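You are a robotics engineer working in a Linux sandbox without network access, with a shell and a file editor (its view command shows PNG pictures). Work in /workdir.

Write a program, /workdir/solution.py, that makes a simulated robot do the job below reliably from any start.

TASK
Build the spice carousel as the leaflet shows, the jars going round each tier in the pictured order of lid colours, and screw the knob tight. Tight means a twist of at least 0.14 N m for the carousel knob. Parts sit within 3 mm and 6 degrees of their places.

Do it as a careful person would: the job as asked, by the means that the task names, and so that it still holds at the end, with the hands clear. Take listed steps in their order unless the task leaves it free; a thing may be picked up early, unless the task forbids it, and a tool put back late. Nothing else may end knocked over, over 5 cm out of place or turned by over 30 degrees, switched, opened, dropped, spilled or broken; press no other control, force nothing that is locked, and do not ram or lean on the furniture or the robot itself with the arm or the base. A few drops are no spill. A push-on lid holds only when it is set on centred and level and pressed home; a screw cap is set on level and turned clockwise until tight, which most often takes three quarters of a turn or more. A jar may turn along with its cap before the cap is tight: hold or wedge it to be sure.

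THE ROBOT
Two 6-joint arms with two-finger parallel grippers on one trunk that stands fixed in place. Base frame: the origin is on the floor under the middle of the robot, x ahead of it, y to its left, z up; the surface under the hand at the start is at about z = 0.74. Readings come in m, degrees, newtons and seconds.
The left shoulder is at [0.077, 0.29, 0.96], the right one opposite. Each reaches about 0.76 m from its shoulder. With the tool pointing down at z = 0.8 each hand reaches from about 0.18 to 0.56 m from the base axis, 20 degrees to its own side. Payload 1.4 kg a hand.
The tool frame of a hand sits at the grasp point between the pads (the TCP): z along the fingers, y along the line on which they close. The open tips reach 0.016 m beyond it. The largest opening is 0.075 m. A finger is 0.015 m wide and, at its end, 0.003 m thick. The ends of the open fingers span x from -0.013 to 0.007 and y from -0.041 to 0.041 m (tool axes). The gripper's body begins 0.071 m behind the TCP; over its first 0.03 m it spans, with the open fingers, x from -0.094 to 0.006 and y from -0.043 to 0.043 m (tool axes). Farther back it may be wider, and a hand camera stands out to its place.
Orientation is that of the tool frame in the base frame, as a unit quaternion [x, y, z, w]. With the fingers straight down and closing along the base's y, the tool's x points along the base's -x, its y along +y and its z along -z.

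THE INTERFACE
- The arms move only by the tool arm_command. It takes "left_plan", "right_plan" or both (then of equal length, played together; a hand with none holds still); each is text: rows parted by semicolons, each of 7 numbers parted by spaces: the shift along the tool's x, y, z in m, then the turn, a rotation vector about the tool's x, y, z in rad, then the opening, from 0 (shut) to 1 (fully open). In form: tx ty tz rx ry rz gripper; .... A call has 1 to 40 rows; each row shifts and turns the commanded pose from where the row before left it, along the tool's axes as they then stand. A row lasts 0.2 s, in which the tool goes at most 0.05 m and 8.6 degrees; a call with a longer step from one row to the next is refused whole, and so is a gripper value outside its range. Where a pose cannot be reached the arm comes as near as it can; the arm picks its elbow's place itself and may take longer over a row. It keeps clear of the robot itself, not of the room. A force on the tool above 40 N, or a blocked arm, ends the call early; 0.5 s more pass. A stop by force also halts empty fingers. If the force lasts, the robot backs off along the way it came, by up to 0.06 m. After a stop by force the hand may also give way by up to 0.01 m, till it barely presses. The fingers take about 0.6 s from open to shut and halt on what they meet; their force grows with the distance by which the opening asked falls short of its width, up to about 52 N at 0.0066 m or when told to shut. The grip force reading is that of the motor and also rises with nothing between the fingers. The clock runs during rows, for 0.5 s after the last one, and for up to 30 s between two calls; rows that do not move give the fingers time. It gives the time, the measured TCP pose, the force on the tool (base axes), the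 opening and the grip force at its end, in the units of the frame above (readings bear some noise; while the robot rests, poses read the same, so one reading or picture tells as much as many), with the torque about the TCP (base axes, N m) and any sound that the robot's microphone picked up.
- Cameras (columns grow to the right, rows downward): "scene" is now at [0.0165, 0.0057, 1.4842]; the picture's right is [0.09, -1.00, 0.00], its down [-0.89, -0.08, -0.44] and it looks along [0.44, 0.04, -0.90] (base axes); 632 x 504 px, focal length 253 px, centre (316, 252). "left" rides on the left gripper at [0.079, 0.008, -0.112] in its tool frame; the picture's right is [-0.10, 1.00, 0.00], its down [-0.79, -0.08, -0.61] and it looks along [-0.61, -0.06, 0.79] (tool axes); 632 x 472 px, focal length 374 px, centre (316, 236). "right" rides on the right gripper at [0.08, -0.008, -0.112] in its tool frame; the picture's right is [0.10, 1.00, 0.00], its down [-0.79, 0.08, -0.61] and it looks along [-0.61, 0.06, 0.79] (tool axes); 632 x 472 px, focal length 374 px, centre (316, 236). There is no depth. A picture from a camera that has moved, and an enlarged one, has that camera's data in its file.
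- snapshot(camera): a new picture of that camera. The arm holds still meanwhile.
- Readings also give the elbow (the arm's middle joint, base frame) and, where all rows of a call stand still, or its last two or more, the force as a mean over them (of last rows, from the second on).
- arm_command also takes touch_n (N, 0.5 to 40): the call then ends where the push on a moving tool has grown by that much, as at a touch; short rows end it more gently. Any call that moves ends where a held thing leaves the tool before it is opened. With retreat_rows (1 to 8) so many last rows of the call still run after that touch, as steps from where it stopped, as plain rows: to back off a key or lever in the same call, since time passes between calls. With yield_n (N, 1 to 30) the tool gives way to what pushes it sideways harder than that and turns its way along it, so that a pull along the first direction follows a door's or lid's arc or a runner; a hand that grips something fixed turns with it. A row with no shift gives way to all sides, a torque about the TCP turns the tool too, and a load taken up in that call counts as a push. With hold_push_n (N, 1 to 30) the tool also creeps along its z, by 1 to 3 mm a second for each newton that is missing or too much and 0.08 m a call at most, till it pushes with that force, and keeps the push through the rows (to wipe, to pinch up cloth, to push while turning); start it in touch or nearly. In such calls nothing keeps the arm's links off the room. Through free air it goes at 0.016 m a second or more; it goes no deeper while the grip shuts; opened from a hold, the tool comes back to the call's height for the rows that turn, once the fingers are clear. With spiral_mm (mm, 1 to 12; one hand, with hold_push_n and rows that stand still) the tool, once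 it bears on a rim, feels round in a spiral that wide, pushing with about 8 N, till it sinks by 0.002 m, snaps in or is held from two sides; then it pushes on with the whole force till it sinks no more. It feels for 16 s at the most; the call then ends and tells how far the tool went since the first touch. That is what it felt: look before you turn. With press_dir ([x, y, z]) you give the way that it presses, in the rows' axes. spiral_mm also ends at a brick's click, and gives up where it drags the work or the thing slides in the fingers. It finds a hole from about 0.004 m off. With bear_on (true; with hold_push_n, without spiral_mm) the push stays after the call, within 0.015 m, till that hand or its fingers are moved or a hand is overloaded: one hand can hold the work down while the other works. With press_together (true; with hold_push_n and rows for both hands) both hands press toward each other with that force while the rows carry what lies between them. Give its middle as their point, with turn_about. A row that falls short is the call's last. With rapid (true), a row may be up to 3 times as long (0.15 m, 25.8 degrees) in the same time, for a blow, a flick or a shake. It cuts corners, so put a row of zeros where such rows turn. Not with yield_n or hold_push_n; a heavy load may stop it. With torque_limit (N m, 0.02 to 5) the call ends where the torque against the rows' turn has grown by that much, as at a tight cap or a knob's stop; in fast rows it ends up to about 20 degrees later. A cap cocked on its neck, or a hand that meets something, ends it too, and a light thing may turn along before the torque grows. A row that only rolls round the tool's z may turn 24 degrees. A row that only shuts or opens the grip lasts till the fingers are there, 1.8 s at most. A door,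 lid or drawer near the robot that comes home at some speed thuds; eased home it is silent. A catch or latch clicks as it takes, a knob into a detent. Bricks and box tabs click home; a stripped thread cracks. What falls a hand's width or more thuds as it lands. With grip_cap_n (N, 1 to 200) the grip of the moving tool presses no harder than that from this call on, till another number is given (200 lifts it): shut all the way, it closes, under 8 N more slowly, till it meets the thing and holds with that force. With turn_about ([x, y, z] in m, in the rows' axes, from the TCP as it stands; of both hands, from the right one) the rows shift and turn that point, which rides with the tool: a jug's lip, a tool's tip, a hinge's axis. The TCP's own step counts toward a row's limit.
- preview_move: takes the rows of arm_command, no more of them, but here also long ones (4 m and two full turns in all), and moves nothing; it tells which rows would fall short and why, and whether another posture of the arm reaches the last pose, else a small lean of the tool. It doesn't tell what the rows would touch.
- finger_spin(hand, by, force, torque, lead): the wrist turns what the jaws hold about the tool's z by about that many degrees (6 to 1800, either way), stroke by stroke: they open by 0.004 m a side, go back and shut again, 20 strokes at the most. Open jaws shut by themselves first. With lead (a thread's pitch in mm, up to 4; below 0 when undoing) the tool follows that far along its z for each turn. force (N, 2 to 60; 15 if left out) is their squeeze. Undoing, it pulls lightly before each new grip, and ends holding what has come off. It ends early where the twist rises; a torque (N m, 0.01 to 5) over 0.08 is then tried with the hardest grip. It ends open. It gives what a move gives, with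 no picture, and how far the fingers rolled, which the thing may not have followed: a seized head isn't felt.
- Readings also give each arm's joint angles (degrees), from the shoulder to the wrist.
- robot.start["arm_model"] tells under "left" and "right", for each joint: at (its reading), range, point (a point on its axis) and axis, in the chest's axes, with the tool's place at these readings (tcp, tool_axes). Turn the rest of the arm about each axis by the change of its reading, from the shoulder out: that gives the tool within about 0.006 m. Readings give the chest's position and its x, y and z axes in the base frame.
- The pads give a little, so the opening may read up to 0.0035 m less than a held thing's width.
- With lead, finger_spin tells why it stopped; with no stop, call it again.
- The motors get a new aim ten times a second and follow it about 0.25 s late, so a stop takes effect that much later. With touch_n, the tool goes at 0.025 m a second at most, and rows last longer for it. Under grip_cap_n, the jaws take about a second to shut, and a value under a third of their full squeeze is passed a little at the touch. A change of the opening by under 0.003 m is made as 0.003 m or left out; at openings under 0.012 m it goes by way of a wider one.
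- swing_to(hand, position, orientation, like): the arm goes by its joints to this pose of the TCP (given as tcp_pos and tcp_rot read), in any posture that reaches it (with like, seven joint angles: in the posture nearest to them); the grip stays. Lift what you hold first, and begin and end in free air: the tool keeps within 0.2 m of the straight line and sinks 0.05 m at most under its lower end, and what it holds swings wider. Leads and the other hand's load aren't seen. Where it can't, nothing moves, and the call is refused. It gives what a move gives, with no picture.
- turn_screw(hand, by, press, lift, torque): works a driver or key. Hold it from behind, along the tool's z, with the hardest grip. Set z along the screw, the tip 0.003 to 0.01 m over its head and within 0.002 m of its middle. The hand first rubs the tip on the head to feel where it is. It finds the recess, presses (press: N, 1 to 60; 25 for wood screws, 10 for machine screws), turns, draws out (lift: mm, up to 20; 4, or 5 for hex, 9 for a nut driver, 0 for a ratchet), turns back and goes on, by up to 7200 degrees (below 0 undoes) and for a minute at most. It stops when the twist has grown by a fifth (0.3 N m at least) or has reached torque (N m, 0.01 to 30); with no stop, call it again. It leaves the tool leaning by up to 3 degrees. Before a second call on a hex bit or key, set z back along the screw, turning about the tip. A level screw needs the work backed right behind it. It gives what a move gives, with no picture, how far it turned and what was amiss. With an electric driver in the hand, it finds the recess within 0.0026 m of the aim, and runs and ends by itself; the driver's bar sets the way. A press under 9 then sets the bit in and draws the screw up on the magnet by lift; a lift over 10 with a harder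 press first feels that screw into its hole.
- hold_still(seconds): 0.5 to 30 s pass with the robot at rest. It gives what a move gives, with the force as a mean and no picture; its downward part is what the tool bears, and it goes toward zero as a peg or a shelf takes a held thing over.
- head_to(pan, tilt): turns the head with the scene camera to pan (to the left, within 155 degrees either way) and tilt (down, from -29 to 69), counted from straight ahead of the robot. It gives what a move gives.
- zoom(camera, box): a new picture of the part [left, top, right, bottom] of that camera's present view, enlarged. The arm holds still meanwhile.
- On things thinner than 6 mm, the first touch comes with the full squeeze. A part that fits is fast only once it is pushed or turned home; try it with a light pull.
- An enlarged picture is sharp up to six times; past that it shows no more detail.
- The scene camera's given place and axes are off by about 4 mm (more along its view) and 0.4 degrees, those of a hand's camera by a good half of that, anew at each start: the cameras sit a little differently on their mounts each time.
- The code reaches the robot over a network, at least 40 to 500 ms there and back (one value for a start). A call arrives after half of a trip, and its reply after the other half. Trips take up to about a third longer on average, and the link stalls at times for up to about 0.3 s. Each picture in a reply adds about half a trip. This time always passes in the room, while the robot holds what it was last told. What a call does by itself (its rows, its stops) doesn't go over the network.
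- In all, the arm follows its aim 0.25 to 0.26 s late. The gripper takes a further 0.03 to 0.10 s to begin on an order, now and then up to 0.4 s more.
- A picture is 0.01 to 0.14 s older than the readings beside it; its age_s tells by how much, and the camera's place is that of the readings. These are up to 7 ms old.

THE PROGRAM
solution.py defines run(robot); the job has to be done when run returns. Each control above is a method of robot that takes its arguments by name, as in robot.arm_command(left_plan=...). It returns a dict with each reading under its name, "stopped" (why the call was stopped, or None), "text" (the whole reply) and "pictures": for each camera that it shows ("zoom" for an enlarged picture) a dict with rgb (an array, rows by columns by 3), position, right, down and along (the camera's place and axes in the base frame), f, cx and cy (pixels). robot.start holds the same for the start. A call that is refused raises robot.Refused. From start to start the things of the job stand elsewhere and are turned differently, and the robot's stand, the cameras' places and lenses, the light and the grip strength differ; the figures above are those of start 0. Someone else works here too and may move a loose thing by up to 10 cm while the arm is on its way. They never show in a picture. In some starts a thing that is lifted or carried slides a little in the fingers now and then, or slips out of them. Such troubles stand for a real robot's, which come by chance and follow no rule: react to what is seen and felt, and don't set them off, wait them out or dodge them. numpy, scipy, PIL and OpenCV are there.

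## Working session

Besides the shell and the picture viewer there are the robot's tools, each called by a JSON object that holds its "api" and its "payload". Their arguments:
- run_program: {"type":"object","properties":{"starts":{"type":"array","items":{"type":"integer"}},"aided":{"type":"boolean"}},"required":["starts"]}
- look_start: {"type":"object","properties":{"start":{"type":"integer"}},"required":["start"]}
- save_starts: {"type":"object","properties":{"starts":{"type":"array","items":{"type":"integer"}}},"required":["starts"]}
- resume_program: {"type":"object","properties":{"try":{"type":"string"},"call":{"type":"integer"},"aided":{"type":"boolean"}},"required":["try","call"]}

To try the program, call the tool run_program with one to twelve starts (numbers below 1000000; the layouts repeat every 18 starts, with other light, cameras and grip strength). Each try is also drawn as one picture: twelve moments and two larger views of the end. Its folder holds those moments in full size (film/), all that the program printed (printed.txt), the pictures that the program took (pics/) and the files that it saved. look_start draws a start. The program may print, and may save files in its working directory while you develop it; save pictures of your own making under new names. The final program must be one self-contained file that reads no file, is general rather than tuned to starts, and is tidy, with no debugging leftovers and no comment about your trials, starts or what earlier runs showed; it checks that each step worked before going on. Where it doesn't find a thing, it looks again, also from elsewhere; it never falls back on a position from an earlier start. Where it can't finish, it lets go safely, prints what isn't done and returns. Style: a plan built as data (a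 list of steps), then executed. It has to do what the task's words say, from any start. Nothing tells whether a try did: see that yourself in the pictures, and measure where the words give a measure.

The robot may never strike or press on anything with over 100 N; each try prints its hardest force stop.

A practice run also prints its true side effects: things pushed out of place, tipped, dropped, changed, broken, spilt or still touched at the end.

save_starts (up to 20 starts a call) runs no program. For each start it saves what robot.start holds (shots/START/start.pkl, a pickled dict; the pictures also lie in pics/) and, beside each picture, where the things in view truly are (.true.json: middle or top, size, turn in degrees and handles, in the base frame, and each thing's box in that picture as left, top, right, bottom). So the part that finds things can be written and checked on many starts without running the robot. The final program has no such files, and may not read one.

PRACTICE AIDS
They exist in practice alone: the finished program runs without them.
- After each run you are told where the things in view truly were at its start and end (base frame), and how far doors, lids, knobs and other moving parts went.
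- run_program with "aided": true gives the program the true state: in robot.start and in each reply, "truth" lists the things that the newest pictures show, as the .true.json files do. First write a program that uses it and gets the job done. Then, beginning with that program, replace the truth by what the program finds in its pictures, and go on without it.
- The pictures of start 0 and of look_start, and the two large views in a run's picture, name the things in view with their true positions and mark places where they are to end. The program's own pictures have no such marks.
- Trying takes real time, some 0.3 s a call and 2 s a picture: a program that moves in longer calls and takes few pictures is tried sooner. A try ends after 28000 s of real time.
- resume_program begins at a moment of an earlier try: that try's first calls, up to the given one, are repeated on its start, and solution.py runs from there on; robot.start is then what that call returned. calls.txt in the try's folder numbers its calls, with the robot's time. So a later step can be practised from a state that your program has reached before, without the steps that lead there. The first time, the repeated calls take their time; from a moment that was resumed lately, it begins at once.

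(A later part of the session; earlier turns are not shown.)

```bash
cd /workdir && cat prog/45_scene.py prog/50_planning.py prog/60_arm.py
```

```text
class World:
    """The parts, the cameras and the arms as they are believed to be."""

    def __init__(self):
        self.belief, self.random = Belief(), np.random.default_rng(0)
        self.hands, self.leaflet = [], []
        names = ["foot"] + [name for _, name in PLAN]
        self.parts = [Part(self.belief, name) for name in names]
        self.foot = self.parts[0]

    def known(self):
        return [part for part in self.parts if part.known]

    def missing(self):
        return [part for part in self.parts if not part.known]

    def rods(self, but=()):
        rows = [part.rods().rows for part in self.known() if part not in but]
        return Rods(np.vstack(rows) if rows else [])

    def screens(self, camera):
        """All but the parts that can stand in a camera's way."""
        solids = [PLATE, *self.leaflet]
        for hand in self.hands:
            solids += hand.blocks()[:-2] if camera.parent is hand else hand.blocks() + [hand.limbs()]
        return solids

    def is_free(self, part, frame, gap=-4 * MM):
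        """Whether there is room on the table for a part at a pose."""
        middle = carry(frame, part.shape.middle)
        gaps = [norm((other.middle() - middle)[0, :2]) - other.shape.radius
                for other in self.known() if other is not part and not other.parent]
        gaps += [board.distance(middle)[0] for board in self.leaflet]
        return min(gaps, default=1) - part.shape.radius > gap

    def check(self, view, widest=10):
        """Refine the belief by all that a view shows. Returns each part's grade, if it is in view."""
        def size(part):
            return part.shape.radius / norm(place_of(part.pose()) - view.eye)

        grades = {}
        for part in sorted(self.known(), key=size, reverse=True):
            fit = view.fit([part], widest)
            if fit:
                grades[part] = fit.grade
                if fit.grade > SEEN:
                    view.accept(fit)
        return grades

    def search(self, view):
        """Look for the missing parts all over a view."""
        for shape in sorted(SHAPES.values(), key=lambda shape: -shape.radius):
            parts = [part for part in self.missing() if part.shape is shape]
            if not parts:
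                continue
            spots = view.disc_spots(shape, [part.colour for part in parts])
            if shape is SHAPES["turntable"]:
                spots = [[frame @ pose(turn=k * 10 * DEG * Z) for frame in frames[:3] for k in range(6)]
                         for frames in spots]
            if shape is SHAPES["knob"]:
                spots = [view.knob_spots() + spots[0]]
            offers = [(self.rate(view, part, frame), part) for part, frames in zip(parts, spots) for frame in frames]
            for (worth, frame), part in sorted(offers, key=lambda offer: -offer[0][0]):
                if worth > 0.3 and not part.known and self.is_free(part, frame):
                    part.attach(None, frame, ON_TABLE)
                    fit = view.fit([part], widest=2)
                    part.known = bool(fit) and fit.grade > SEEN
                    if part.known:
                        view.accept(fit)

    def rate(self, view, part, frame):
        """How much the picture near a pose looks like a part, and the pose that fits best."""
        part.attach(None, frame, ON_TABLE)
        fit = view.fit([part], widest=3 * MM * view.focal / norm(place_of(frame) - view.eye))
        if not fit or fit.grade < SEEN:
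            return 0, frame
        top = face_points(part.shape) if part.upright() else outer(np.linspace(0.036, 0.048, 8), Z)
        top = carry(fit.frame, top)
        shown = view.shows(top, part)
        if shown.mean() < 0.6:
            return 0, frame
        ray = place_of(fit.frame) - view.eye
        place = view.eye + ray * (frame[2, 3] - view.eye[2]) / ray[2]
        frame = twisted(frame, np.r_[place - place_of(frame), turn_of(fit.frame @ inverse(frame)) * Z])
        return fit.grade * likeness(np.median(view.colours(top[shown]), 0), part.colour) ** 0.5, frame


# ---------------------------------------------------------------------------- planning

class Trouble(Exception):
    """A step did not go as it should."""


LIMIT_SLACK = 4 * DEG
TILTS = np.arange(-25, 41, 5) * DEG
HEADINGS = np.arange(0, 360, 10) * DEG
LIFTS = np.array([0, 30, 60, 90]) * MM

# One way for a hand to be at a part: the tool's pose and how high it can rise from there.
Stance = namedtuple("Stance", "cost tool lift")


def upright_grip(shape, tilt):
    """The pose in the tool's frame of a standing part, gripped from above at a tilt."""
    tool = tool_turn(0, tilt)
    height = shape.tips + (carry(tool, PAD[None]) - carry(tool, FINGER[0]))[:, 2].max()
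    return inverse(pose(height * Z) @ tool @ pose(-PAD))


def standing_tools(held, place, headings=HEADINGS):
    """The tool's poses that stand a held part upright at a place, for some headings of the tool."""
    down = tool_turn(0, 0)
    axis = (down @ held)[:3, 2]
    side = np.cross(axis, Z)
    tools = pose(turn=outer(headings, Z)) @ pose(turn=side / (norm(side) + 1e-12) * np.arccos(axis[2].clip(-1, 1))) @ down
    return pose(place - place_of(tools @ held)) @ tools


def heading_of(tool):
    return np.arctan2(-tool[0, 1], tool[1, 1])


class Room:
    """What one arm has to keep clear of, and the search for poses and paths that do."""

    def __init__(self, world, hand, opening, load=None, but=()):
        self.world, self.hand = world, hand
        self.skin = hand.skin(opening)
        self.fingertips = self.skin[:, 2] > -40 * MM
        if load:
            self.skin = np.vstack([self.skin, carry(load.local(), load.shape.skin)])
        other = next(other for other in world.hands if other is not hand)
        places = place_of(other.frames(other.joints))
        gripper = np.r_[places[4], places[6], 0.11]
        self.rods = np.vstack([world.rods(but=[load, *but]).rows, PLINTHS.rows, other.limbs().rows, gripper])
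        self.blocks = [PLATE, *world.leaflet]

    def distance(self, points):
        """From each point to the nearest thing but the table, up to 0.1 m."""
        ends, reach = self.rods[:, :6].reshape(-1, 2, 3), self.rods[:, 6:] + 0.1
        near = ((ends.min(1) - reach < points.max(0)) & (ends.max(1) + reach > points.min(0))).all(1)
        gaps = [solid.distance(points) for solid in [Rods(self.rods[near]), *self.blocks]]
        return np.min(gaps + [np.minimum(ROOM - abs(points[:, 1]), 0.1)], 0)

    def clearance(self, joints, at_table=False):
        """The room around the arm in each posture; at the table the fingertips may come close to it."""
        gaps = []
        for frames in self.hand.frames(joints):
            skin, places = carry(frames[6], self.skin), place_of(frames)
            limbs = np.linspace(places[2], places[3], 5), np.linspace(places[3], places[4], 3)
            lowest = skin[~self.fingertips if at_table else slice(None), 2].min()
            gaps.append(min(self.distance(skin).min(), self.distance(np.vstack(limbs)).min() - 0.06, lowest - TABLE))
        return np.array(gaps)

    def stance(self, tools, lifts=LIFTS, needed=2):
        """The best of some tool poses, each reached straight down through the first lifts at least."""
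        joints = self.hand.solve(raised(tools[:, None], lifts))
        slacks = slack(joints)
        counts = np.cumprod(slacks > LIMIT_SLACK, 1).sum(1)
        tightest = np.where(np.arange(len(lifts)) < counts[:, None], slacks, np.pi).min(1)
        costs = np.exp(-tightest / (6 * DEG)) + 0.15 * (len(lifts) - counts) + 0.05 * np.nan_to_num(joints[:, 0, 5]) ** 2
        best = Stance(np.inf, None, 0)
        for i in np.argsort(costs):
            if counts[i] >= needed and costs[i] < best.cost:
                gap = np.inf
                for posture in joints[i, :counts[i]]:
                    gap = min(gap, self.clearance(posture[None], at_table=True)[0])
                    cost = costs[i] + 4 * np.exp(-gap / (5 * MM)) if gap > 2 * MM else np.inf
                    if cost >= best.cost:
                        break
                else:
                    best = Stance(cost, tools[i], lifts[counts[i] - 1])
        return best

    def path(self, goal):
        """Postures from here to a goal: the straight way in the joints, bulged as little as will do."""
        shares = (1 - np.cos(np.linspace(0, np.pi, 41))) / 2
        straight = self.hand.joints + outer(shares, goal - self.hand.joints)
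        ends = self.clearance(straight[[0, -1]])
        bulges = self.world.random.normal((0, -12, -6, 0, 0, 0), (10, 14, 16, 10, 5, 5), (150, 6)) * DEG
        bulges[:, 3] -= bulges[:, 1] + bulges[:, 2]
        bulges = np.vstack([np.zeros(6), bulges[np.argsort(norm(bulges, axis=1))]])
        for margin in (25 * MM, 12 * MM):
            for bulge in bulges:
                path = straight + outer(np.sqrt(np.sin(np.pi * shares).clip(0)), bulge)
                path[1:-1] = path[1:-1].clip(LOWEST + LIMIT_SLACK, HIGHEST - LIMIT_SLACK)
                places = place_of(self.hand.frames(path)[:, 6])
                wanted = np.min([end + 0.2 * norm(places - places[i], axis=1) for i, end in zip((0, -1), ends)], 0)
                wanted = np.minimum(wanted - 3 * MM, margin)
                if all((self.clearance(path[k::5]) > wanted[k::5]).all() for k in (2, 0, 4, 1, 3)):
                    return path
        raise Trouble("there is no clear way for the arm")


# ---------------------------------------------------------------------------- moving an arm

def posture_read(hand, reply):
    """The joints from a reply, their coarse angles refined by the tool's pose."""
    swing, shoulder, _, elbow, pitch, bend, roll = reply[f"{hand.side}_joint angles"]
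    sign = hand.sign
    joints = np.array([-sign * swing, shoulder, elbow - 90, pitch - 90, sign * (bend - 90), sign * roll]) * DEG
    tool = pose(reply[f"{hand.side}_tcp_pos"], Rotation.from_quat(reply[f"{hand.side}_tcp_rot"]).as_rotvec())
    frames = chain(hand.base, joints)
    miss = np.r_[place_of(tool) - place_of(frames[6]), turn_of(tool @ inverse(frames[6]))]
    weight = 0.04 * DEG / spread(0.1, 0.05)
    slopes = motion_at(place_of(tool), joint_twists(frames)) * weight[:, None]
    return joints + np.linalg.solve(slopes.T @ slopes + np.eye(6), slopes.T @ (miss * weight))


class Arm(Hand):
    """Moves an arm whose joints stick until the aim leads them by their friction band."""

    BAND = np.array([0.4, 1.1, 1.0, 0.8, 0.75, 0.75]) * DEG
    SHAKE = np.array([1, 1, -1, 1, 1, 1])  # with these signs a shake moves the fingertips least

    def __init__(self, robot, world, side):
        super().__init__(world.belief, side)
        self.robot, self.world, self.load = robot, world, None
        self.band, self.droop, self.asked = self.BAND.copy(), np.zeros(6), FULL_OPENING
        self.read(robot.start)
        self.aim = self.joints
        mount = inverse(chain(self.base, self.joints)[6]) @ camera_pose(robot.start["pictures"][side])
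        self.camera = Body(world.belief, self, mount, spread(2, 0.2))
        self.parked = np.array([72 * self.sign, -10, 10, -8, 0, 0]) * DEG

    def read(self, reply):
        self.joints, self.opening = posture_read(self, reply), reply[f"{self.side}_width"]
        self.belief.forget(self.play, self.PLAY)

    def anchor(self, joints):
        """Give the motors an absolute aim, close to where they are, for the rows to count from."""
        tool = chain(self.base, joints)[6]
        turn = Rotation.from_matrix(tool[:3, :3]).as_quat()
        self.read(self.robot.swing_to(hand=self.side, position=place_of(tool).tolist(), orientation=turn.tolist()))
        self.aim = joints

    def send(self, aims, **options):
        """Play one row for each aim, or more where a row would be too long."""
        longest = spread(48, 8.3)[2:4] * (2.9 if options.get("rapid") else 1)
        rows = []
        for aim in np.clip(aims, LOWEST + DEG / 2, HIGHEST - DEG / 2):
            for count in range(2, 99):
                tools = chain(self.base, np.linspace(self.aim, aim, count))[:, 6]
                steps = inverse(tools[:-1]) @ tools[1:]
                steps = np.c_[place_of(steps), turn_of(steps)]
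                if (norm(steps.reshape(-1, 2, 3), axis=2) < longest).all():
                    break
            rows += [" ".join(f"{x:.7f}" for x in (*step, self.asked / FULL_OPENING)) for step in steps]
            self.aim = aim
        for first in range(0, len(rows), 40):
            reply = self.robot.arm_command(**{f"{self.side}_plan": ";".join(rows[first:first + 40])}, **options)
            self.read(reply)
            if reply["stopped"]:
                self.anchor(self.joints)
                raise Trouble(f"the {self.side} arm was stopped: {reply['stopped']}")
        return reply

    def follow(self, path, pace, free=True):
        """Go through postures at a pace (m for each row), each joint led by its friction band."""
        places = place_of(chain(self.base, path)[:, 6])
        steps = np.maximum(norm(np.diff(places, axis=0), axis=1), 0.25 * abs(np.diff(path, axis=0)).max(1))
        way = np.r_[0, np.cumsum(steps + 1e-9)]
        marks = way[-1] * (1 - np.cos(np.linspace(0, np.pi, 3 + int(way[-1] / pace)))) / 2
        postures = np.column_stack([np.interp(marks, way, angles) for angles in path.T])
        reached, lead, aims = path[0].copy(), np.zeros(6), []
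        for posture, ahead in zip(postures[1:], np.vstack([postures[2:], postures[-1]])):
            moving = abs(ahead - reached) > 0.15 * DEG
            lead[moving], reached[moving] = np.sign(ahead - reached)[moving], posture[moving]
            aims.append(posture - self.droop + lead * self.band)
        self.send(aims + [aims[-1]] * 2 + [path[-1] - self.droop])
        if free:
            sure = lead * (path[-1] - postures[len(postures) // 2]) > 1.5 * DEG
            self.band = (self.band + 0.3 * sure * lead * (path[-1] - self.joints)).clip(0.3 * self.BAND, 2.5 * self.BAND)

    def travel(self, goal):
        """Go to a posture by a way that is clear."""
        self.follow(Room(self.world, self, max(self.opening, self.asked), self.load).path(goal), 0.03)

    def posture(self, tool):
        joints = self.solve(tool)
        if np.min(slack(joints)) < DEG:
            raise Trouble("a pose is out of reach")
        return joints

    def glide(self, tool, pace=0.012, free=True):
        """Take the tool along a straight line."""
        here = self.pose()
        twist = np.r_[place_of(tool) - place_of(here), turn_of(tool @ inverse(here))]
        path = self.posture(twisted(here, outer(np.linspace(0, 1, 12)[1:], twist)))
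        self.follow(np.vstack([self.joints, path]), pace, free)

    def settle(self, tool, rows=16, free=True):
        """Come to a pose close by, under a fading shake of the aim that undoes the friction."""
        goal = self.posture(tool)
        centres = goal + outer(np.linspace(1, -1, rows).clip(0), self.joints - goal) * (not free)
        shake = np.linspace(1.55, 0.7, rows) * np.resize([1, 1, -1, -1], rows)
        self.send([*(centres - self.droop + outer(shake, self.SHAKE * self.band)), goal - self.droop], rapid=True)
        if free:
            self.droop = (self.droop + 0.5 * (self.joints - goal)).clip(-self.BAND, self.BAND)

    def open(self, width):
        self.asked = min(width, FULL_OPENING)
        self.send([self.aim] * 3)

    def shut(self, force):
        self.asked = 0
        self.send([self.aim] * 5, grip_cap_n=force)
```

```bash
cd /workdir && cat prog/70_skills.py prog/80_run.py build.sh
```

```text
# ---------------------------------------------------------------------------- doing the job

GRIP_FORCE = 30
SPARE = 8 * MM  # room beside a part for each finger as it comes
LOOSE = 4 * MM  # the same as it lets go
LOST = 0.45  # a part that shows less of its outline is not where it was
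IN_HAND = spread((1.5, 0.5, 1.5), (1, 3, 1))
SLIP = spread((1.5, 0.1, 1.5), (0.3, 2, 0.3))

# Where the hand cameras look from (x, y to the own side, z, heading to the own side, tilt).
LOOKOUTS = [(0.36, 0.3, 1.03, 0, 15), (0.27, 0.12, 1.02, -140, 0), (0.27, 0.3, 0.98, -100, -15),
            (0.36, 0.08, 1.05, -20, 10), (0.3, 0.35, 1.02, 40, 0), (0.46, 0.3, 1.05, -10, 25)]

Choice = namedtuple("Choice", "cost arm grip take give")


class Job:
    def __init__(self, robot):
        self.robot, self.world = robot, World()
        self.arms = self.world.hands = [Arm(robot, self.world, side) for side in SIDES]
        self.scene = self.whole = None
        self.stack, self.first_ring = [], {}

    # ------------------------------------------------------------------------ looking

    def prepare(self):
        """Clear the view, find all parts and learn both arms' errors."""
        for arm in self.arms:
            arm.follow(np.array([arm.joints, np.r_[arm.joints[0], arm.parked[1:]], arm.parked]), 0.03)
            arm.anchor(arm.parked)
        self.robot.head_to(pan=0, tilt=60)
        picture = self.robot.snapshot(camera="scene")["pictures"]["scene"]
        self.scene = Body(self.world.belief, None, camera_pose(picture), spread((3, 0, 4), 0.3))
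        self.whole = View(self.world, self.scene, picture)
        panorama = self.panorama()
        panorama.calibrate(Marks(self.world.belief, None, PLATE_EDGE))
        score, frame = panorama.leaflet()
        if score < 0.6:
            raise Trouble("the leaflet was not found")
        self.world.leaflet = [LEAFLET.moved(frame)]
        self.survey()
        if not self.world.foot.known:
            raise Trouble("the foot was not found")
        for arm in self.arms:
            for lookout in LOOKOUTS[:2]:
                self.look_from(arm, lookout)
        self.find_all()

    def zoom(self, left, top, width, height):
        box = [float(x) for x in (left, top, left + width, top + height)]
        return self.robot.zoom(camera="scene", box=box)["pictures"]["zoom"]

    def panorama(self):
        """The whole workspace at four times the scene camera's scale."""
        height, width = np.array(self.whole.image.shape[:2]) // 4
        top = round(self.whole.project(grid(WORKSPACE[0], (0,), (TABLE,)))[:, 1].mean()) - height
        tiles = [[self.zoom(i * width, top + j * height, width, height) for i in range(4)] for j in range(2)]
        rgb = np.vstack([np.hstack([tile["rgb"] for tile in row]) for row in tiles])
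        return View(self.world, self.scene, {**tiles[0][0], "rgb": rgb})

    def close_up(self, points):
        """The scene camera's view of some points and what lies around them."""
        full = np.array(self.whole.image.shape[1::-1])
        pixels = self.whole.project(points)
        size = full * np.clip(((np.ptp(pixels, axis=0) + 20) / full).max(), 1 / 6, 1)
        corner = ((pixels.min(0) + pixels.max(0) - size) / 2).clip(0, full - size)
        return View(self.world, self.scene, self.zoom(*corner, *size))

    def take_in(self, view, widest=10):
        """Update the belief from a view, and seek there the loose parts that have gone from their places."""
        grades = self.world.check(view, widest)
        for part, grade in grades.items():
            if grade < LOST and not part.parent and part is not self.world.foot:
                part.known = False
        self.world.search(view)
        return grades

    def survey(self):
        return self.take_in(self.panorama())

    def look(self, arm):
        if arm.load:
            arm.load.loosen(SLIP)
        view = View(self.world, arm.camera, self.robot.snapshot(camera=arm.side)["pictures"][arm.side])
        if arm.opening > FULL_OPENING - MM:
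            view.calibrate(arm.fingers)
        if view.doubt() < 8:
            return self.take_in(view)
        view.align()
        return self.take_in(view, widest=2)

    def look_from(self, arm, lookout):
        x, y, z, heading, tilt = lookout
        self.give_way(arm)
        tool = pose((x, y * arm.sign, z)) @ tool_turn(heading * arm.sign * DEG, tilt * DEG)
        arm.travel(arm.solve(tool).clip(LOWEST + LIMIT_SLACK, HIGHEST - LIMIT_SLACK))
        self.look(arm)

    def give_way(self, arm=None):
        """Park the arms, all but one."""
        for other in self.arms:
            if other is not arm and abs(other.joints - other.parked).max() > 5 * DEG:
                other.travel(other.parked)

    def find_all(self):
        """Seek the missing parts: from above, and then with each hand's camera."""
        if self.world.missing():
            self.give_way()
            self.survey()
        for arm in self.arms:
            for lookout in LOOKOUTS[1:]:
                if self.world.missing():
                    self.look_from(arm, lookout)
        if self.world.missing():
            raise Trouble("not found: " + ", ".join(part.name for part in self.world.missing()))

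    def home_in(self, arm, target, point, tolerance, helped=False):
        """Settle and look until a point of the tool's frame is where the target pose puts it."""
        for _ in range(5):
            arm.settle(target())
            self.look(arm)
            if helped:
                self.take_in(self.close_up(np.vstack([part.rods().skin() for part in (self.world.foot, arm.load)])))
            miss = carry(arm.pose(), point()) - carry(target(), point())
            if norm(miss * (1, 1, 0.5)) < tolerance:
                return
            tolerance *= 1.25
        raise Trouble("the hand does not come to its place")

    # ------------------------------------------------------------------------ choosing

    def choose(self, part, give):
        """The best arm, grip and stances to take a part and bring it to where give(arm, grip) says."""
        best = Choice(np.inf, *[None] * 4)
        for arm in self.arms:
            room = Room(self.world, arm, part.shape.grip + 2 * SPARE, but=[part])
            reach = norm((place_of(part.pose()) - place_of(arm.base))[:2])
            for tilt in sorted(TILTS, key=lambda tilt: abs(tilt - 12 * DEG)):
                grip = upright_grip(part.shape, tilt)
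                cost = (tilt - 12 * DEG) ** 2 + reach**2
                if cost < best.cost:
                    take = room.stance(standing_tools(grip, place_of(part.pose())))
                    if cost + take.cost < best.cost:
                        stance = give(arm, grip)
                        if cost + take.cost + stance.cost < best.cost:
                            best = Choice(cost + take.cost + stance.cost, arm, grip, take, stance)
        return best

    def seat(self):
        """The place on the post where the next part comes to rest."""
        return place_of(self.world.foot.pose()) + (FOOT_TOP + sum(part.shape.height for part in self.stack)) * Z

    def post_top(self):
        return place_of(self.world.foot.pose()) + POST_TOP * Z

    def on_post(self, part, arm, held):
        """The stance in which a hand lets go of a part on the post: as low as the post lets it come."""
        seat, top = self.seat(), self.post_top()
        skin = carry(inverse(held), arm.skin(part.shape.grip))
        over = skin[norm(skin[:, :2], axis=1) < 11 * MM, 2]
        drop = max(0, top[2] + 8 * MM - over.min(initial=1) - seat[2])
        room = Room(self.world, arm, part.shape.grip + 2 * LOOSE, but=[part, self.world.foot, *self.stack[-1:]])
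        lifts = np.linspace(0, top[2] + 25 * MM - seat[2] - drop, 4)
        stance = room.stance(standing_tools(held, seat + drop * Z), lifts, len(lifts))
        return stance._replace(cost=stance.cost + 2 * drop)

    def ring(self, lid):
        """The top turntable, and the place on it for a lid colour."""
        tier = [part for part in self.stack if part.name == "turntable"][-1]
        lids = [name for action, name in PLAN if action == "load"]
        lids = lids[:6] if lid in lids[:6] else lids[6:]
        if tier not in self.first_ring:
            jars = np.array([place_of(self.part(name).pose()) for name in lids])
            ways = [norm(jars - carry(tier.pose(), np.roll(RINGS, -k, 0)), axis=1).sum() for k in range(6)]
            self.first_ring[tier] = np.argmin(ways)
        return tier, RINGS[(self.first_ring[tier] + lids.index(lid)) % 6] + RING_FLOOR * Z

    def part(self, name):
        """The loose part of that name which is nearest to the foot."""
        loose = [part for part in self.world.parts if part.name == name and not isinstance(part.parent, Part)]
        return min(loose, key=lambda part: norm(place_of(part.pose()) - self.seat()))

    # ------------------------------------------------------------------------ handling

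    def take(self, part, choice):
        arm, heading = choice.arm, heading_of(choice.take.tool)

        def target():
            if not part.known or norm(place_of(part.pose()) - planned) > 8 * MM:
                raise Trouble(f"the {part.name} part has been moved")
            return standing_tools(choice.grip, place_of(part.pose()), heading)

        planned = place_of(part.pose())
        self.give_way(arm)
        arm.asked = part.shape.grip + 2 * SPARE
        arm.travel(arm.posture(raised(target(), choice.take.lift)))
        self.look(arm)
        arm.glide(raised(target(), 4 * MM))
        self.home_in(arm, target, lambda: PAD[None], 2 * MM)
        arm.shut(GRIP_FORCE)
        if not -5 * MM < arm.opening - part.shape.grip < 2 * MM:
            raise Trouble(f"the fingers did not close on the {part.name} part")
        held = inverse(arm.pose()) @ part.pose()
        on_axis = place_of(held) + held[:3, 2] * ((PAD - place_of(held)) @ held[:3, 2])
        part.attach(arm, pose(-on_axis[1] * Y) @ held, IN_HAND)
        arm.load = part
        arm.glide(raised(arm.pose(), choice.take.lift))
        self.check_load(arm)

    def check_load(self, arm):
        if self.look(arm).get(arm.load, 1) < LOST or arm.opening < arm.load.shape.grip - 6 * MM:
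            raise Trouble(f"the {arm.load.name} part is not in the hand as it should be")

    def let_go(self, arm, parent, place, deviations, lift):
        """Open, rise, and look whether the part now stands at a place on its new parent."""
        part, arm.load = arm.load, None
        axes = inverse(parent.pose()) @ part.pose()
        arm.open(part.shape.grip + 2 * LOOSE)
        part.attach(parent, pose(place, np.arctan2(axes[1, 0], axes[0, 0]) * Z), deviations)
        self.jolt()
        arm.glide(raised(arm.pose(), lift))
        grade = self.look(arm).get(part, 0)
        if grade < SEEN:
            grade = self.take_in(self.close_up(part.rods().skin())).get(part, 0)
        if grade < SEEN:
            raise Trouble(f"the {part.name} part is not seen in its place")

    def jolt(self):
        """A touch may have shifted the foot and turned the turntables."""
        self.world.foot.loosen(spread((1.5, 1.5, 0), 0))
        for part in self.stack:
            part.loosen(spread(0, (0, 0, 2)))

    def thread(self, name):
        """Slide a part down the post."""
        part = self.part(name)
        choice = self.choose(part, lambda arm, grip: self.on_post(part, arm, grip))
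        arm = choice.arm
        if not arm:
            raise Trouble(f"no grip brings the {name} to the post")
        self.take(part, choice)
        give = self.on_post(part, arm, part.local())
        if give.tool is None:
            raise Trouble(f"the {name} cannot be brought to the post in this grip")
        depth = place_of(give.tool @ part.local())[2] - self.post_top()[2]

        def over(height):
            return standing_tools(part.local(), self.post_top() + height * Z, heading_of(give.tool))

        arm.travel(arm.posture(over(25 * MM)))
        self.check_load(arm)
        arm.glide(over(7 * MM))
        self.home_in(arm, lambda: over(4 * MM), lambda: place_of(part.local())[None], 1.2 * MM, helped=True)
        arm.settle(over(-10 * MM), rows=24, free=False)
        if place_of(part.pose())[2] - self.post_top()[2] > -5 * MM:
            raise Trouble(f"the {name} did not go onto the post")
        arm.glide(over(depth), pace=0.006, free=False)
        place = (self.seat() - place_of(self.world.foot.pose()))
        self.stack.append(part)
        self.let_go(arm, self.world.foot, place, spread((0.4, 0.4, 0.5), (0.3, 0.3, 5)), 25 * MM - depth)

    def load(self, lid):
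        """Set a jar in its ring."""
        jar, (tier, spot) = self.part(lid), self.ring(lid)

        def ring():
            return carry(tier.pose(), spot[None])[0]

        def in_ring(arm, held):
            return Room(self.world, arm, jar.shape.grip + 2 * LOOSE, but=[jar]).stance(standing_tools(held, ring()))

        choice = self.choose(jar, in_ring)
        arm = choice.arm
        if not arm:
            raise Trouble(f"no grip brings the {lid} jar to its ring")
        self.take(jar, choice)
        give = in_ring(arm, jar.local())
        if give.tool is None:
            raise Trouble(f"the {lid} jar cannot be brought to its ring in this grip")

        def over(height):
            return standing_tools(jar.local(), ring() + height * Z, heading_of(give.tool))

        rim = RING_TOP - RING_FLOOR
        arm.travel(arm.posture(over(give.lift)))
        self.check_load(arm)
        arm.glide(over(rim + 8 * MM))
        self.home_in(arm, lambda: over(rim + 5 * MM), lambda: place_of(jar.local())[None], 1.3 * MM)
        arm.settle(over(-1 * MM), free=False)
        if place_of(jar.pose())[2] - ring()[2] > rim / 2:
            raise Trouble(f"the {lid} jar did not go into its ring")
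        self.let_go(arm, tier, spot, spread((1, 1, 0.3), 0.2), give.lift)


def run(robot):
    job = Job(robot)
    job.prepare()
    for action, name in PLAN:
        job.find_all()
        getattr(job, action)(name)
#!/bin/bash
# build.sh [final | experiment-file]
cd /workdir
if [ "$1" = final ]; then cat prog/[0-8]*.py > solution.py; else cat prog/[0-8]*.py dev/spy.py $1 > solution.py; fi
python3 -m py_compile solution.py
```

```bash
cd /workdir && cat dev/spy.py dev/x1.py lib.py rec.py t22.py; for f in t24 t25 t26 t27; do echo "--- $f"; head -30 $f.py; done; ls runs shots | head -80
```

```text
# ======================================================================== development harness
import pickle, time, traceback, json, os
np.set_printoptions(precision=2, suppress=True, linewidth=200)
_NAMES={'chili':'red','paprika':'orange','turmeric':'yellow','cumin':'brown','pepper':'black','garlic':'white','oregano':'green','mint':'teal','thyme':'blue','sumac':'purple','ginger':'pink','sage':'grey'}
def _name(n):
    w=n.split()
    return _NAMES.get(w[0]) or next((k for k in ('foot','turntable','collar','spacer','knob') if k in w),n)
_LOG=open('dev.txt','w');_S=dict(n=0,t=0,truth=[],rec=[])
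def say(*a): print(*a,file=_LOG,flush=True)
class Spy:
    def __init__(s,r): s._r=r;s.start=r.start;s.Refused=r.Refused
    def __getattr__(s,name):
        f=getattr(s._r,name)
        def call(**k):
            _S['n']+=1
            try: r=f(**k)
            except s.Refused as e: say('#%d %s REFUSED %s'%(_S['n'],name,e));raise
            _S['t']=r.get('time_s',_S['t'])
            if r.get('truth'): _S['truth']=r['truth'];_S['tn']=_S['n']
            _S['rec'].append((_S['n'],name,k,{**r,'text':'','pictures':{c:{**p,'rgb':cv2.imencode('.jpg',np.asarray(p['rgb']),[1,97,cv2.IMWRITE_JPEG_SAMPLING_FACTOR,cv2.IMWRITE_JPEG_SAMPLING_FACTOR_444])[1]} for c,p in r.get('pictures',{}).items()}}))
            if name not in('snapshot','zoom'):
                h=k.get('hand') or ('left' if 'left_plan' in k else 'right')
                o={a:(b.count(';')+1 if a.endswith('plan') else b) for a,b in k.items() if a not in('position','orientation')}
                x={a:b for a,b in r.items() if b and not a.startswith(('left_','right_','chest','head','time_s','text','pictures','truth','left joints','right joints'))}
                say('#%d %.1fs %s %s F%s T%s w%.1f g%.0f'%(_S['n'],_S['t'],name,o,r.get(h+'_wrist_force'),r.get(h+'_torque'),r.get(h+'_width',0)/MM,r.get(h+'_finger_force',0)),x or '')
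            return r
        return call
def _overlay(v,parts,grades):
    im=(np.clip(v.image*.62,0,1)**.8*255).astype(np.uint8);sc=1.5 if im.shape[1]<1000 else 1
    if sc!=1: im=cv2.resize(im,None,fx=sc,fy=sc,interpolation=cv2.INTER_CUBIC)
    for p in parts:
        u,n,s=v.edges([p],np.zeros(6))
        for x in u: cv2.circle(im,tuple(((x+.5)*sc*16-8).astype(int)),14,(0,255,0) if grades.get(p,1)>SEEN else (255,0,255),-1,cv2.LINE_AA,4)
        if len(u): cv2.putText(im,p.name+(' %.2f'%grades[p] if p in grades else ''),tuple((u.max(0)*sc).astype(int)),0,.45,(0,0,255),1)
    return im
def _truth_of(p):
    T=_S['truth'];T=T['things'] if isinstance(T,dict) else T
    c=[t for t in T if _name(t['name'])==p.name]
    return min(c,key=lambda t:norm(p.middle()[0]-t['centre'])) if c else None
def _wrap(cls,name,after=None,before=None):
    f=getattr(cls,name)
    def g(self,*a,**k):
        if before: before(self,*a,**k)
        r=f(self,*a,**k)
        if after: after(self,r,*a,**k)
        return r
    setattr(cls,name,g)
def _after_take_in(job,grades,view,*a,**k):
    cam=view.camera.parent.side if view.camera.parent else 'scene'
    cv2.imwrite('ov_%04d.jpg'%_S['n'],_overlay(view,job.world.known(),grades)[...,::-1],[1,80])
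    say('#%d view %s:'%(_S['n'],cam),' '.join('%s %.2f'%(p.name,g) for p,g in grades.items()),'| missing',[p.name for p in job.world.missing()])
    if _S.get('tn')==_S['n']:
        out=[]
        for p in [job.world.foot]+[a.load for a in job.arms if a.load]+[_S.get('part')]:
            t=p and _truth_of(p)
            if t and p.name not in [o[0] for o in out]: out.append((p.name,(p.middle()[0]-t['centre'])/MM,'tilt %.1f/%s'%(np.arccos(p.pose()[2,2].clip(-1,1))/DEG,t['tilt']),t['centre'],t['yaw']))
        say('      belief-truth',*[x for o in out for x in o])
_wrap(Job,'take_in',_after_take_in)
_wrap(Arm,'follow',lambda a,r,path,*x,**k:say('      follow',a.side,'q',a.joints/DEG,'err',(a.joints-path[-1])/DEG,'mm',(place_of(chain(a.base,a.joints)[6])-place_of(chain(a.base,path[-1])[6]))/MM,'band',a.band/DEG))
_wrap(Arm,'settle',lambda a,r,tool,*x,**k:say('      settle',a.side,'err',(a.joints-a.solve(tool))/DEG,'mm',(place_of(a.pose())-place_of(tool))/MM,'droop',a.droop/DEG))
def _after_choose(job,c,part,*a,**k):
    _S['part']=part
    if c.arm: say('   choice',part.name,c.arm.side,'cost %.2f tilt %.0f head %.0f %.0f lift %.0f %.0f'%(c.cost,np.arcsin(-c.take.tool[2,0])/DEG,heading_of(c.take.tool)/DEG,heading_of(c.give.tool)/DEG,c.take.lift/MM,c.give.lift/MM))
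_wrap(Job,'choose',_after_choose)
class _P(pickle.Pickler):
    def persistent_id(s,o):
        if isinstance(o,Spy): return 'robot'
        if isinstance(o,type) and globals().get(o.__name__) is o: return 'cls '+o.__name__
        if isinstance(o,Shape): return 'shape '+next(k for k,v in SHAPES.items() if v is o)
class _U(pickle.Unpickler):
    def persistent_load(s,i):
        return s.robot if i=='robot' else globals()[i[4:]] if i.startswith('cls') else SHAPES[i[6:]]
def save_state(job,tag):
    with open('state_%04d.pkl'%_S['n'],'wb') as f: _P(f).dump(job)
    say('=== state at call',_S['n'],tag,'t=%.0f cpu=%.0f'%(_S['t'],time.process_time()))
def load_state(spy,path):
    u=_U(open(path,'rb'));u.robot=spy;_S['n']=int(path[-8:-4]);return u.load()
for _n in ('thread','load','screw'):
    if hasattr(Job,_n): _wrap(Job,_n,before=lambda job,name,_n=_n:save_state(job,(_n,name)))
_real_run=run
def run(robot):
    spy=Spy(robot)
    try: (globals().get('experiment') or _real_run)(spy)
    except Exception:
        say(traceback.format_exc());print(traceback.format_exc().splitlines()[-1])
    finally:
        pickle.dump([(0,'start',{},robot.start)]+_S['rec'],open('rec.pkl','wb'));print('calls',_S['n'],'t',_S['t'],'cpu %.0f'%time.process_time())
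def experiment(robot):
    job = Job(robot)
    job.prepare()
    for action, name in PLAN[:11]:
        job.find_all()
        getattr(job, action)(name)
    save_state(job,'end')
import glob,os
os.environ['OPENBLAS_NUM_THREADS']='1'
for _f in sorted(glob.glob('/workdir/prog/[0-8]*.py')): exec(compile(open(_f).read(),_f,'exec'))
import pickle,time,sys
from PIL import Image
np.set_printoptions(precision=3,suppress=True,linewidth=170)
def overlay(v,parts,sc=1,grades={}):
    im=(np.clip(v.image*.62,0,1)**.8*255).astype(np.uint8)
    if sc!=1: im=cv2.resize(im,None,fx=sc,fy=sc,interpolation=cv2.INTER_CUBIC)
    for p in parts:
        u,n,s=v.edges([p],np.zeros(6))
        for x in u: cv2.circle(im,tuple(((x+.5)*sc*16-8).astype(int)),14,(0,255,0) if grades.get(p,1)>SEEN else (255,0,255),-1,cv2.LINE_AA,4)
        if len(u): cv2.putText(im,p.name+(' %.2f'%grades[p] if p in grades else ''),tuple((u.max(0)*sc).astype(int)),0,.45,(0,0,255),1)
    return im
exec(open('/workdir/lib.py').read())
NAMES={'chili':'red','paprika':'orange','turmeric':'yellow','cumin':'brown','pepper':'black','garlic':'white','oregano':'green','mint':'teal','thyme':'blue','sumac':'purple','ginger':'pink','sage':'grey'}
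def tname(n):
    w=n.split()
    return NAMES.get(w[0]) or next((k for k in ('foot','turntable','collar','spacer','knob') if k in w),n)
def load(run):
    R=pickle.load(open(f'/workdir/runs/{run}/rec.pkl','rb'))
    return R
def pic(p):
    return {**p,'rgb':cv2.imdecode(p['rgb'],1) if np.ndim(p['rgb'])<3 else p['rgb']}
class _U(pickle.Unpickler):
    def persistent_load(s,i):
        return None if i=='robot' else globals()[i[4:]] if i.startswith('cls') else SHAPES[i[6:]]
def state(run,n): return _U(open(f'/workdir/runs/{run}/state_{n:04d}.pkl','rb')).load()
# replay reads and looks of a run without grasps through the estimator
exec(open('/workdir/rec.py').read())
class Replay:
    def __init__(s,R): s.R=R;s.start=R[0][3];s.i=0
    def seek(s,name):
        while True:
            s.i+=1
            if s.R[s.i][1]==name:
                r=s.R[s.i][3];return {**r,'pictures':{c:pic(p) for c,p in r['pictures'].items()}}
    def snapshot(s,camera): return s.seek('snapshot')
    def zoom(s,camera,box): return s.seek('zoom')
def replay(run,every=6):
    R=load(run);rb=Replay(R);job=Job(rb);w=job.world
    for a in job.arms: a.read(R[4][3])
    picture=rb.snapshot('scene')['pictures']['scene']
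    job.scene=Body(w.belief,None,camera_pose(picture),spread((3,0,4),.3));job.whole=View(w,job.scene,picture)
    pano=job.panorama();pano.calibrate(Marks(w.belief,None,PLATE_EDGE));w.leaflet=[LEAFLET.moved(pano.leaflet()[1])];job.survey()
    try: P={d['n']:d for d in pickle.load(open(f'/tmp/pnp_{run}.pkl','rb'))}
    except OSError: P={}
    T0=R[0][3]['truth'];ft=next(t for t in T0 if 'foot' in t['name'])['centre'];c=0
    while rb.i+1<len(R):
        n,name,k,rep=R[rb.i+1]
        if 'left_tcp_pos' in rep:
            for a in job.arms:
                if k.get('hand')==a.side or a.side+'_plan' in k: a.read(rep)
        if name=='snapshot' and k['camera']!='scene':
            a=job.arms[list(SIDES).index(k['camera'])];g=job.look(a);c+=1;m=w.belief.mean
            if c%every==0 or c<5: print(n,a.side[0],'min %.2f'%min(g.values(),default=0),len(w.missing()),'foot',((w.foot.middle()[0]-ft)/MM).round(1),'stand',(m[a.stand.slots]/spread(1,1)).round(1),'off',(m[a.offsets]/DEG).round(1),'cam',(m[a.camera.slots]/spread(1,1)).round(1),'scene',(m[job.scene.slots]/spread(1,1)).round(1))
        else: rb.i+=1
    return job
if __name__=='__main__':
    np.set_printoptions(linewidth=220)
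    replay(sys.argv[1])
--- t24
exec(open('/workdir/lib.py').read())
import re
O=pickle.load(open('runs/014_start0/keep.pkl','rb'))
h=Hand(Belief(),'left');base=h.base
def gaps(T,P=PLATE):
    return np.array([P.distance(carry(T,pts+s*.055/2*Y)).min() for _,pts,s in h.pieces])
names=['tip','tip','fing','fing','palm','motor','cam','stalk']
rows=[]
for Ts,t in O:
    m=re.search(r'\(row (\d+): ([^;]*); short by ([\d.]+) m and ([\d.]+)',t)
    way='x' if abs(Ts[-1][0,3]-Ts[-2][0,3])>1e-4 else 'z'
    if not m: T=Ts[-1];tag='free'
    else:
        i=int(m[1])-1
        if i<8: continue
        T=Ts[i]@pose();T[:3,3]-=(place_of(Ts[-1])-place_of(Ts[-2]))/.002*float(m[3]);tag='stop %s/%s'%(m[3],m[4])
    g=gaps(T);j=g.argmin();sk=carry(T,h.pieces[j][1]+h.pieces[j][2]*.055/2*Y);c=sk[PLATE.distance(sk).argmin()]
    rows.append((names[j],tag[:4],way,g[j]/MM,tag,c,heading_of(T)/DEG,np.arcsin(-T[2,0])/DEG,(inverse(T)@np.r_[c,1])[:3]/MM))
for r in sorted(rows,key=lambda r:r[:4]): print('%-5s %s %s %5.1f %s at %s head %4.0f tilt %3.0f tool %s'%(r[:8]+(r[8].round(),)))
--- t25
exec(open('/workdir/rec.py').read())
R=load('013_start7');st=R[0][3];h=Hand(Belief(),'left');h.joints=posture_read(h,st)
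M=inverse(chain(h.base,h.joints)[6])@camera_pose(st['pictures']['left']);print(M)
M=twisted(M,spread((1.1,-1.2,-1.4),(0,.16,0)))
ims=[]
for n in (24,):
    p=pic(R[n][3]['pictures']['left']);im=cv2.resize((255*(p['rgb']/255.)**.6).astype(np.uint8),None,fx=3,fy=3,interpolation=cv2.INTER_CUBIC)
    for s in(1,-1):
      for c in FINGER[0]:
        x=carry(inverse(M),(c*(1,s,1)+s*.0375*Y)[None])[0];u=(np.array([p['cx'],p['cy']])+p['f']*x[:2]/x[2])*3
        cv2.circle(im,tuple(u.astype(int)),3,(255,0,0),-1);cv2.putText(im,str((c/MM).astype(int)),tuple(u.astype(int)),0,.45,(255,0,0),1)
    ims.append(im[450:,150:1800])
Image.fromarray(np.vstack(ims)).save('/tmp/m.jpg')
--- t26
# finger silhouettes over all saved starts
exec(open('/workdir/rec.py').read())
from scipy.optimize import least_squares
D=[]
for k in sorted(map(int,os.listdir('shots'))):
    st=pickle.load(open(f'shots/{k}/start.pkl','rb'))
    for side in SIDES:
        h=Hand(Belief(),side);h.joints=posture_read(h,st);p=st['pictures'][side]
        im=cv2.GaussianBlur(p['rgb'].astype(np.float32),(0,0),.7);im/=np.percentile(im.reshape(-1,3),80,axis=0)
        D.append(dict(k=k,side=side,M=inverse(chain(h.base,h.joints)[6])@camera_pose(p),im=im,f=p['f'],c=np.array([p['cx'],p['cy']])-.5,w=st[side+'_width']))
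for side in SIDES:
    Ms=np.array([d['M'] for d in D if d['side']==side]);print(side,place_of(Ms).mean(0)/MM,place_of(Ms).std(0)/MM,turn_of(Ms).mean(0)/DEG,turn_of(Ms).std(0)/DEG)
    for d in D:
        if d['side']==side: d['M']=pose(place_of(Ms).mean(0),turn_of(Ms).mean(0))
L0=np.array([[(6,3,12),(6,7,-8)],[(6,9,-14),(6,21,-44)],[(-11,0,12),(-40,0,-36)],[(3,0,15.5),(-7,0,15.5)]],float)*MM
FREE=[(0,0,1),(0,1,1),(1,0,1),(1,1,1),(2,0,0),(2,1,0),(3,0,2),(3,1,2),(2,0,1),(2,1,1)]
CNT=[10,14,18,5]
def lines(x):
    L=L0.copy()
    for v,i in zip(x,FREE): L[i]+=v*MM
    return L
def proj(d,L,tw):
    P=np.vstack([np.linspace(*l,c) for l,c in zip(L,CNT)]);Tn=np.vstack([np.tile(l[1]-l[0],(c,1)) for l,c in zip(L,CNT)])
    P=np.vstack([(P+d['w']/2*Y)*(1,s,1) for s in(1,-1)]);Tn=np.vstack([Tn*(1,s,1) for s in (1,-1)])
    I=inverse(twisted(d['M'],tw));f=lambda P:(lambda x:d['c']+d['f']*x[...,:2]/x[...,2:])(carry(I,P))
    u=f(P);n=(f(P+.01*Tn)-u)[...,::-1]*(1,-1);return u,n/norm(n,axis=-1,keepdims=True)
def strength(d,u,n,reach):
    st=np.arange(-2*reach-2,2*reach+3)/2;line=(u[:,None]+st[:,None]*n[:,None]).astype(np.float32)
    c=cv2.remap(d['im'],line,None,cv2.INTER_LINEAR);return contrast(c[:,4:],c[:,:-4])
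rnd=np.random.default_rng(0);x=np.zeros(len(FREE));SD=spread(2.3,.25)
--- t27
# the plate's front edge, with the scene camera fitted to the true parts
exec(open('/workdir/t22.py').read().split("if __name__")[0])
for run in ('013_start0','013_start7'):
    R=load(run);rb=Replay(R);job=Job(rb);w=job.world
    for a in job.arms: a.read(R[4][3])
    picture=rb.snapshot('scene')['pictures']['scene']
    job.scene=Body(w.belief,None,camera_pose(picture),spread(5,.4));job.whole=View(w,job.scene,picture)
    job.panorama();v=job.panorama()
    for t in R[rb.i][3]['truth']+R[0][3]['truth']+R[6][3]['truth']:
        nm=tname(t['name'])
        if nm=='knob' or any(norm(p.middle()[0]-t['centre'])<.01 for p in w.known()): continue
        p=[p for p in w.missing() if p.name==nm][0];p.attach(None,pose(t['centre'][:2]+[TABLE],(t['yaw']+30)*DEG*Z),spread((.3,.3,.02),(.005,.005,.5)));p.known=True
    g=w.check(v);g=w.check(v);print(len(g),min(g.values()),w.belief.mean[job.scene.slots]/spread(1,1),np.sqrt(np.diag(w.belief.cov))[job.scene.slots]/spread(1,1))
    ys=np.linspace(-.3,.3,13);xs=np.arange(.14,.19,.0002)
    L=v.colours(grid(xs,ys,(.86,)).reshape(len(xs),len(ys),3)).mean(-1);print((xs[2:-3][(L[5:]-L[:-5]).argmax(0)]/MM).round(1),L[::25,6].round(2))
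runs:
002_start1
003_start7
004_start7
005_start7
006_start7
007_start7
008_start7
010_start19
010_start24
010_start27
011_start7
012_start0
012_start7
013_start0
013_start7
014_start0

shots:
0
1
10
11
12
13
14
15
16
17
2
25
27
3
4
43
45
5
6
7
8
9
```

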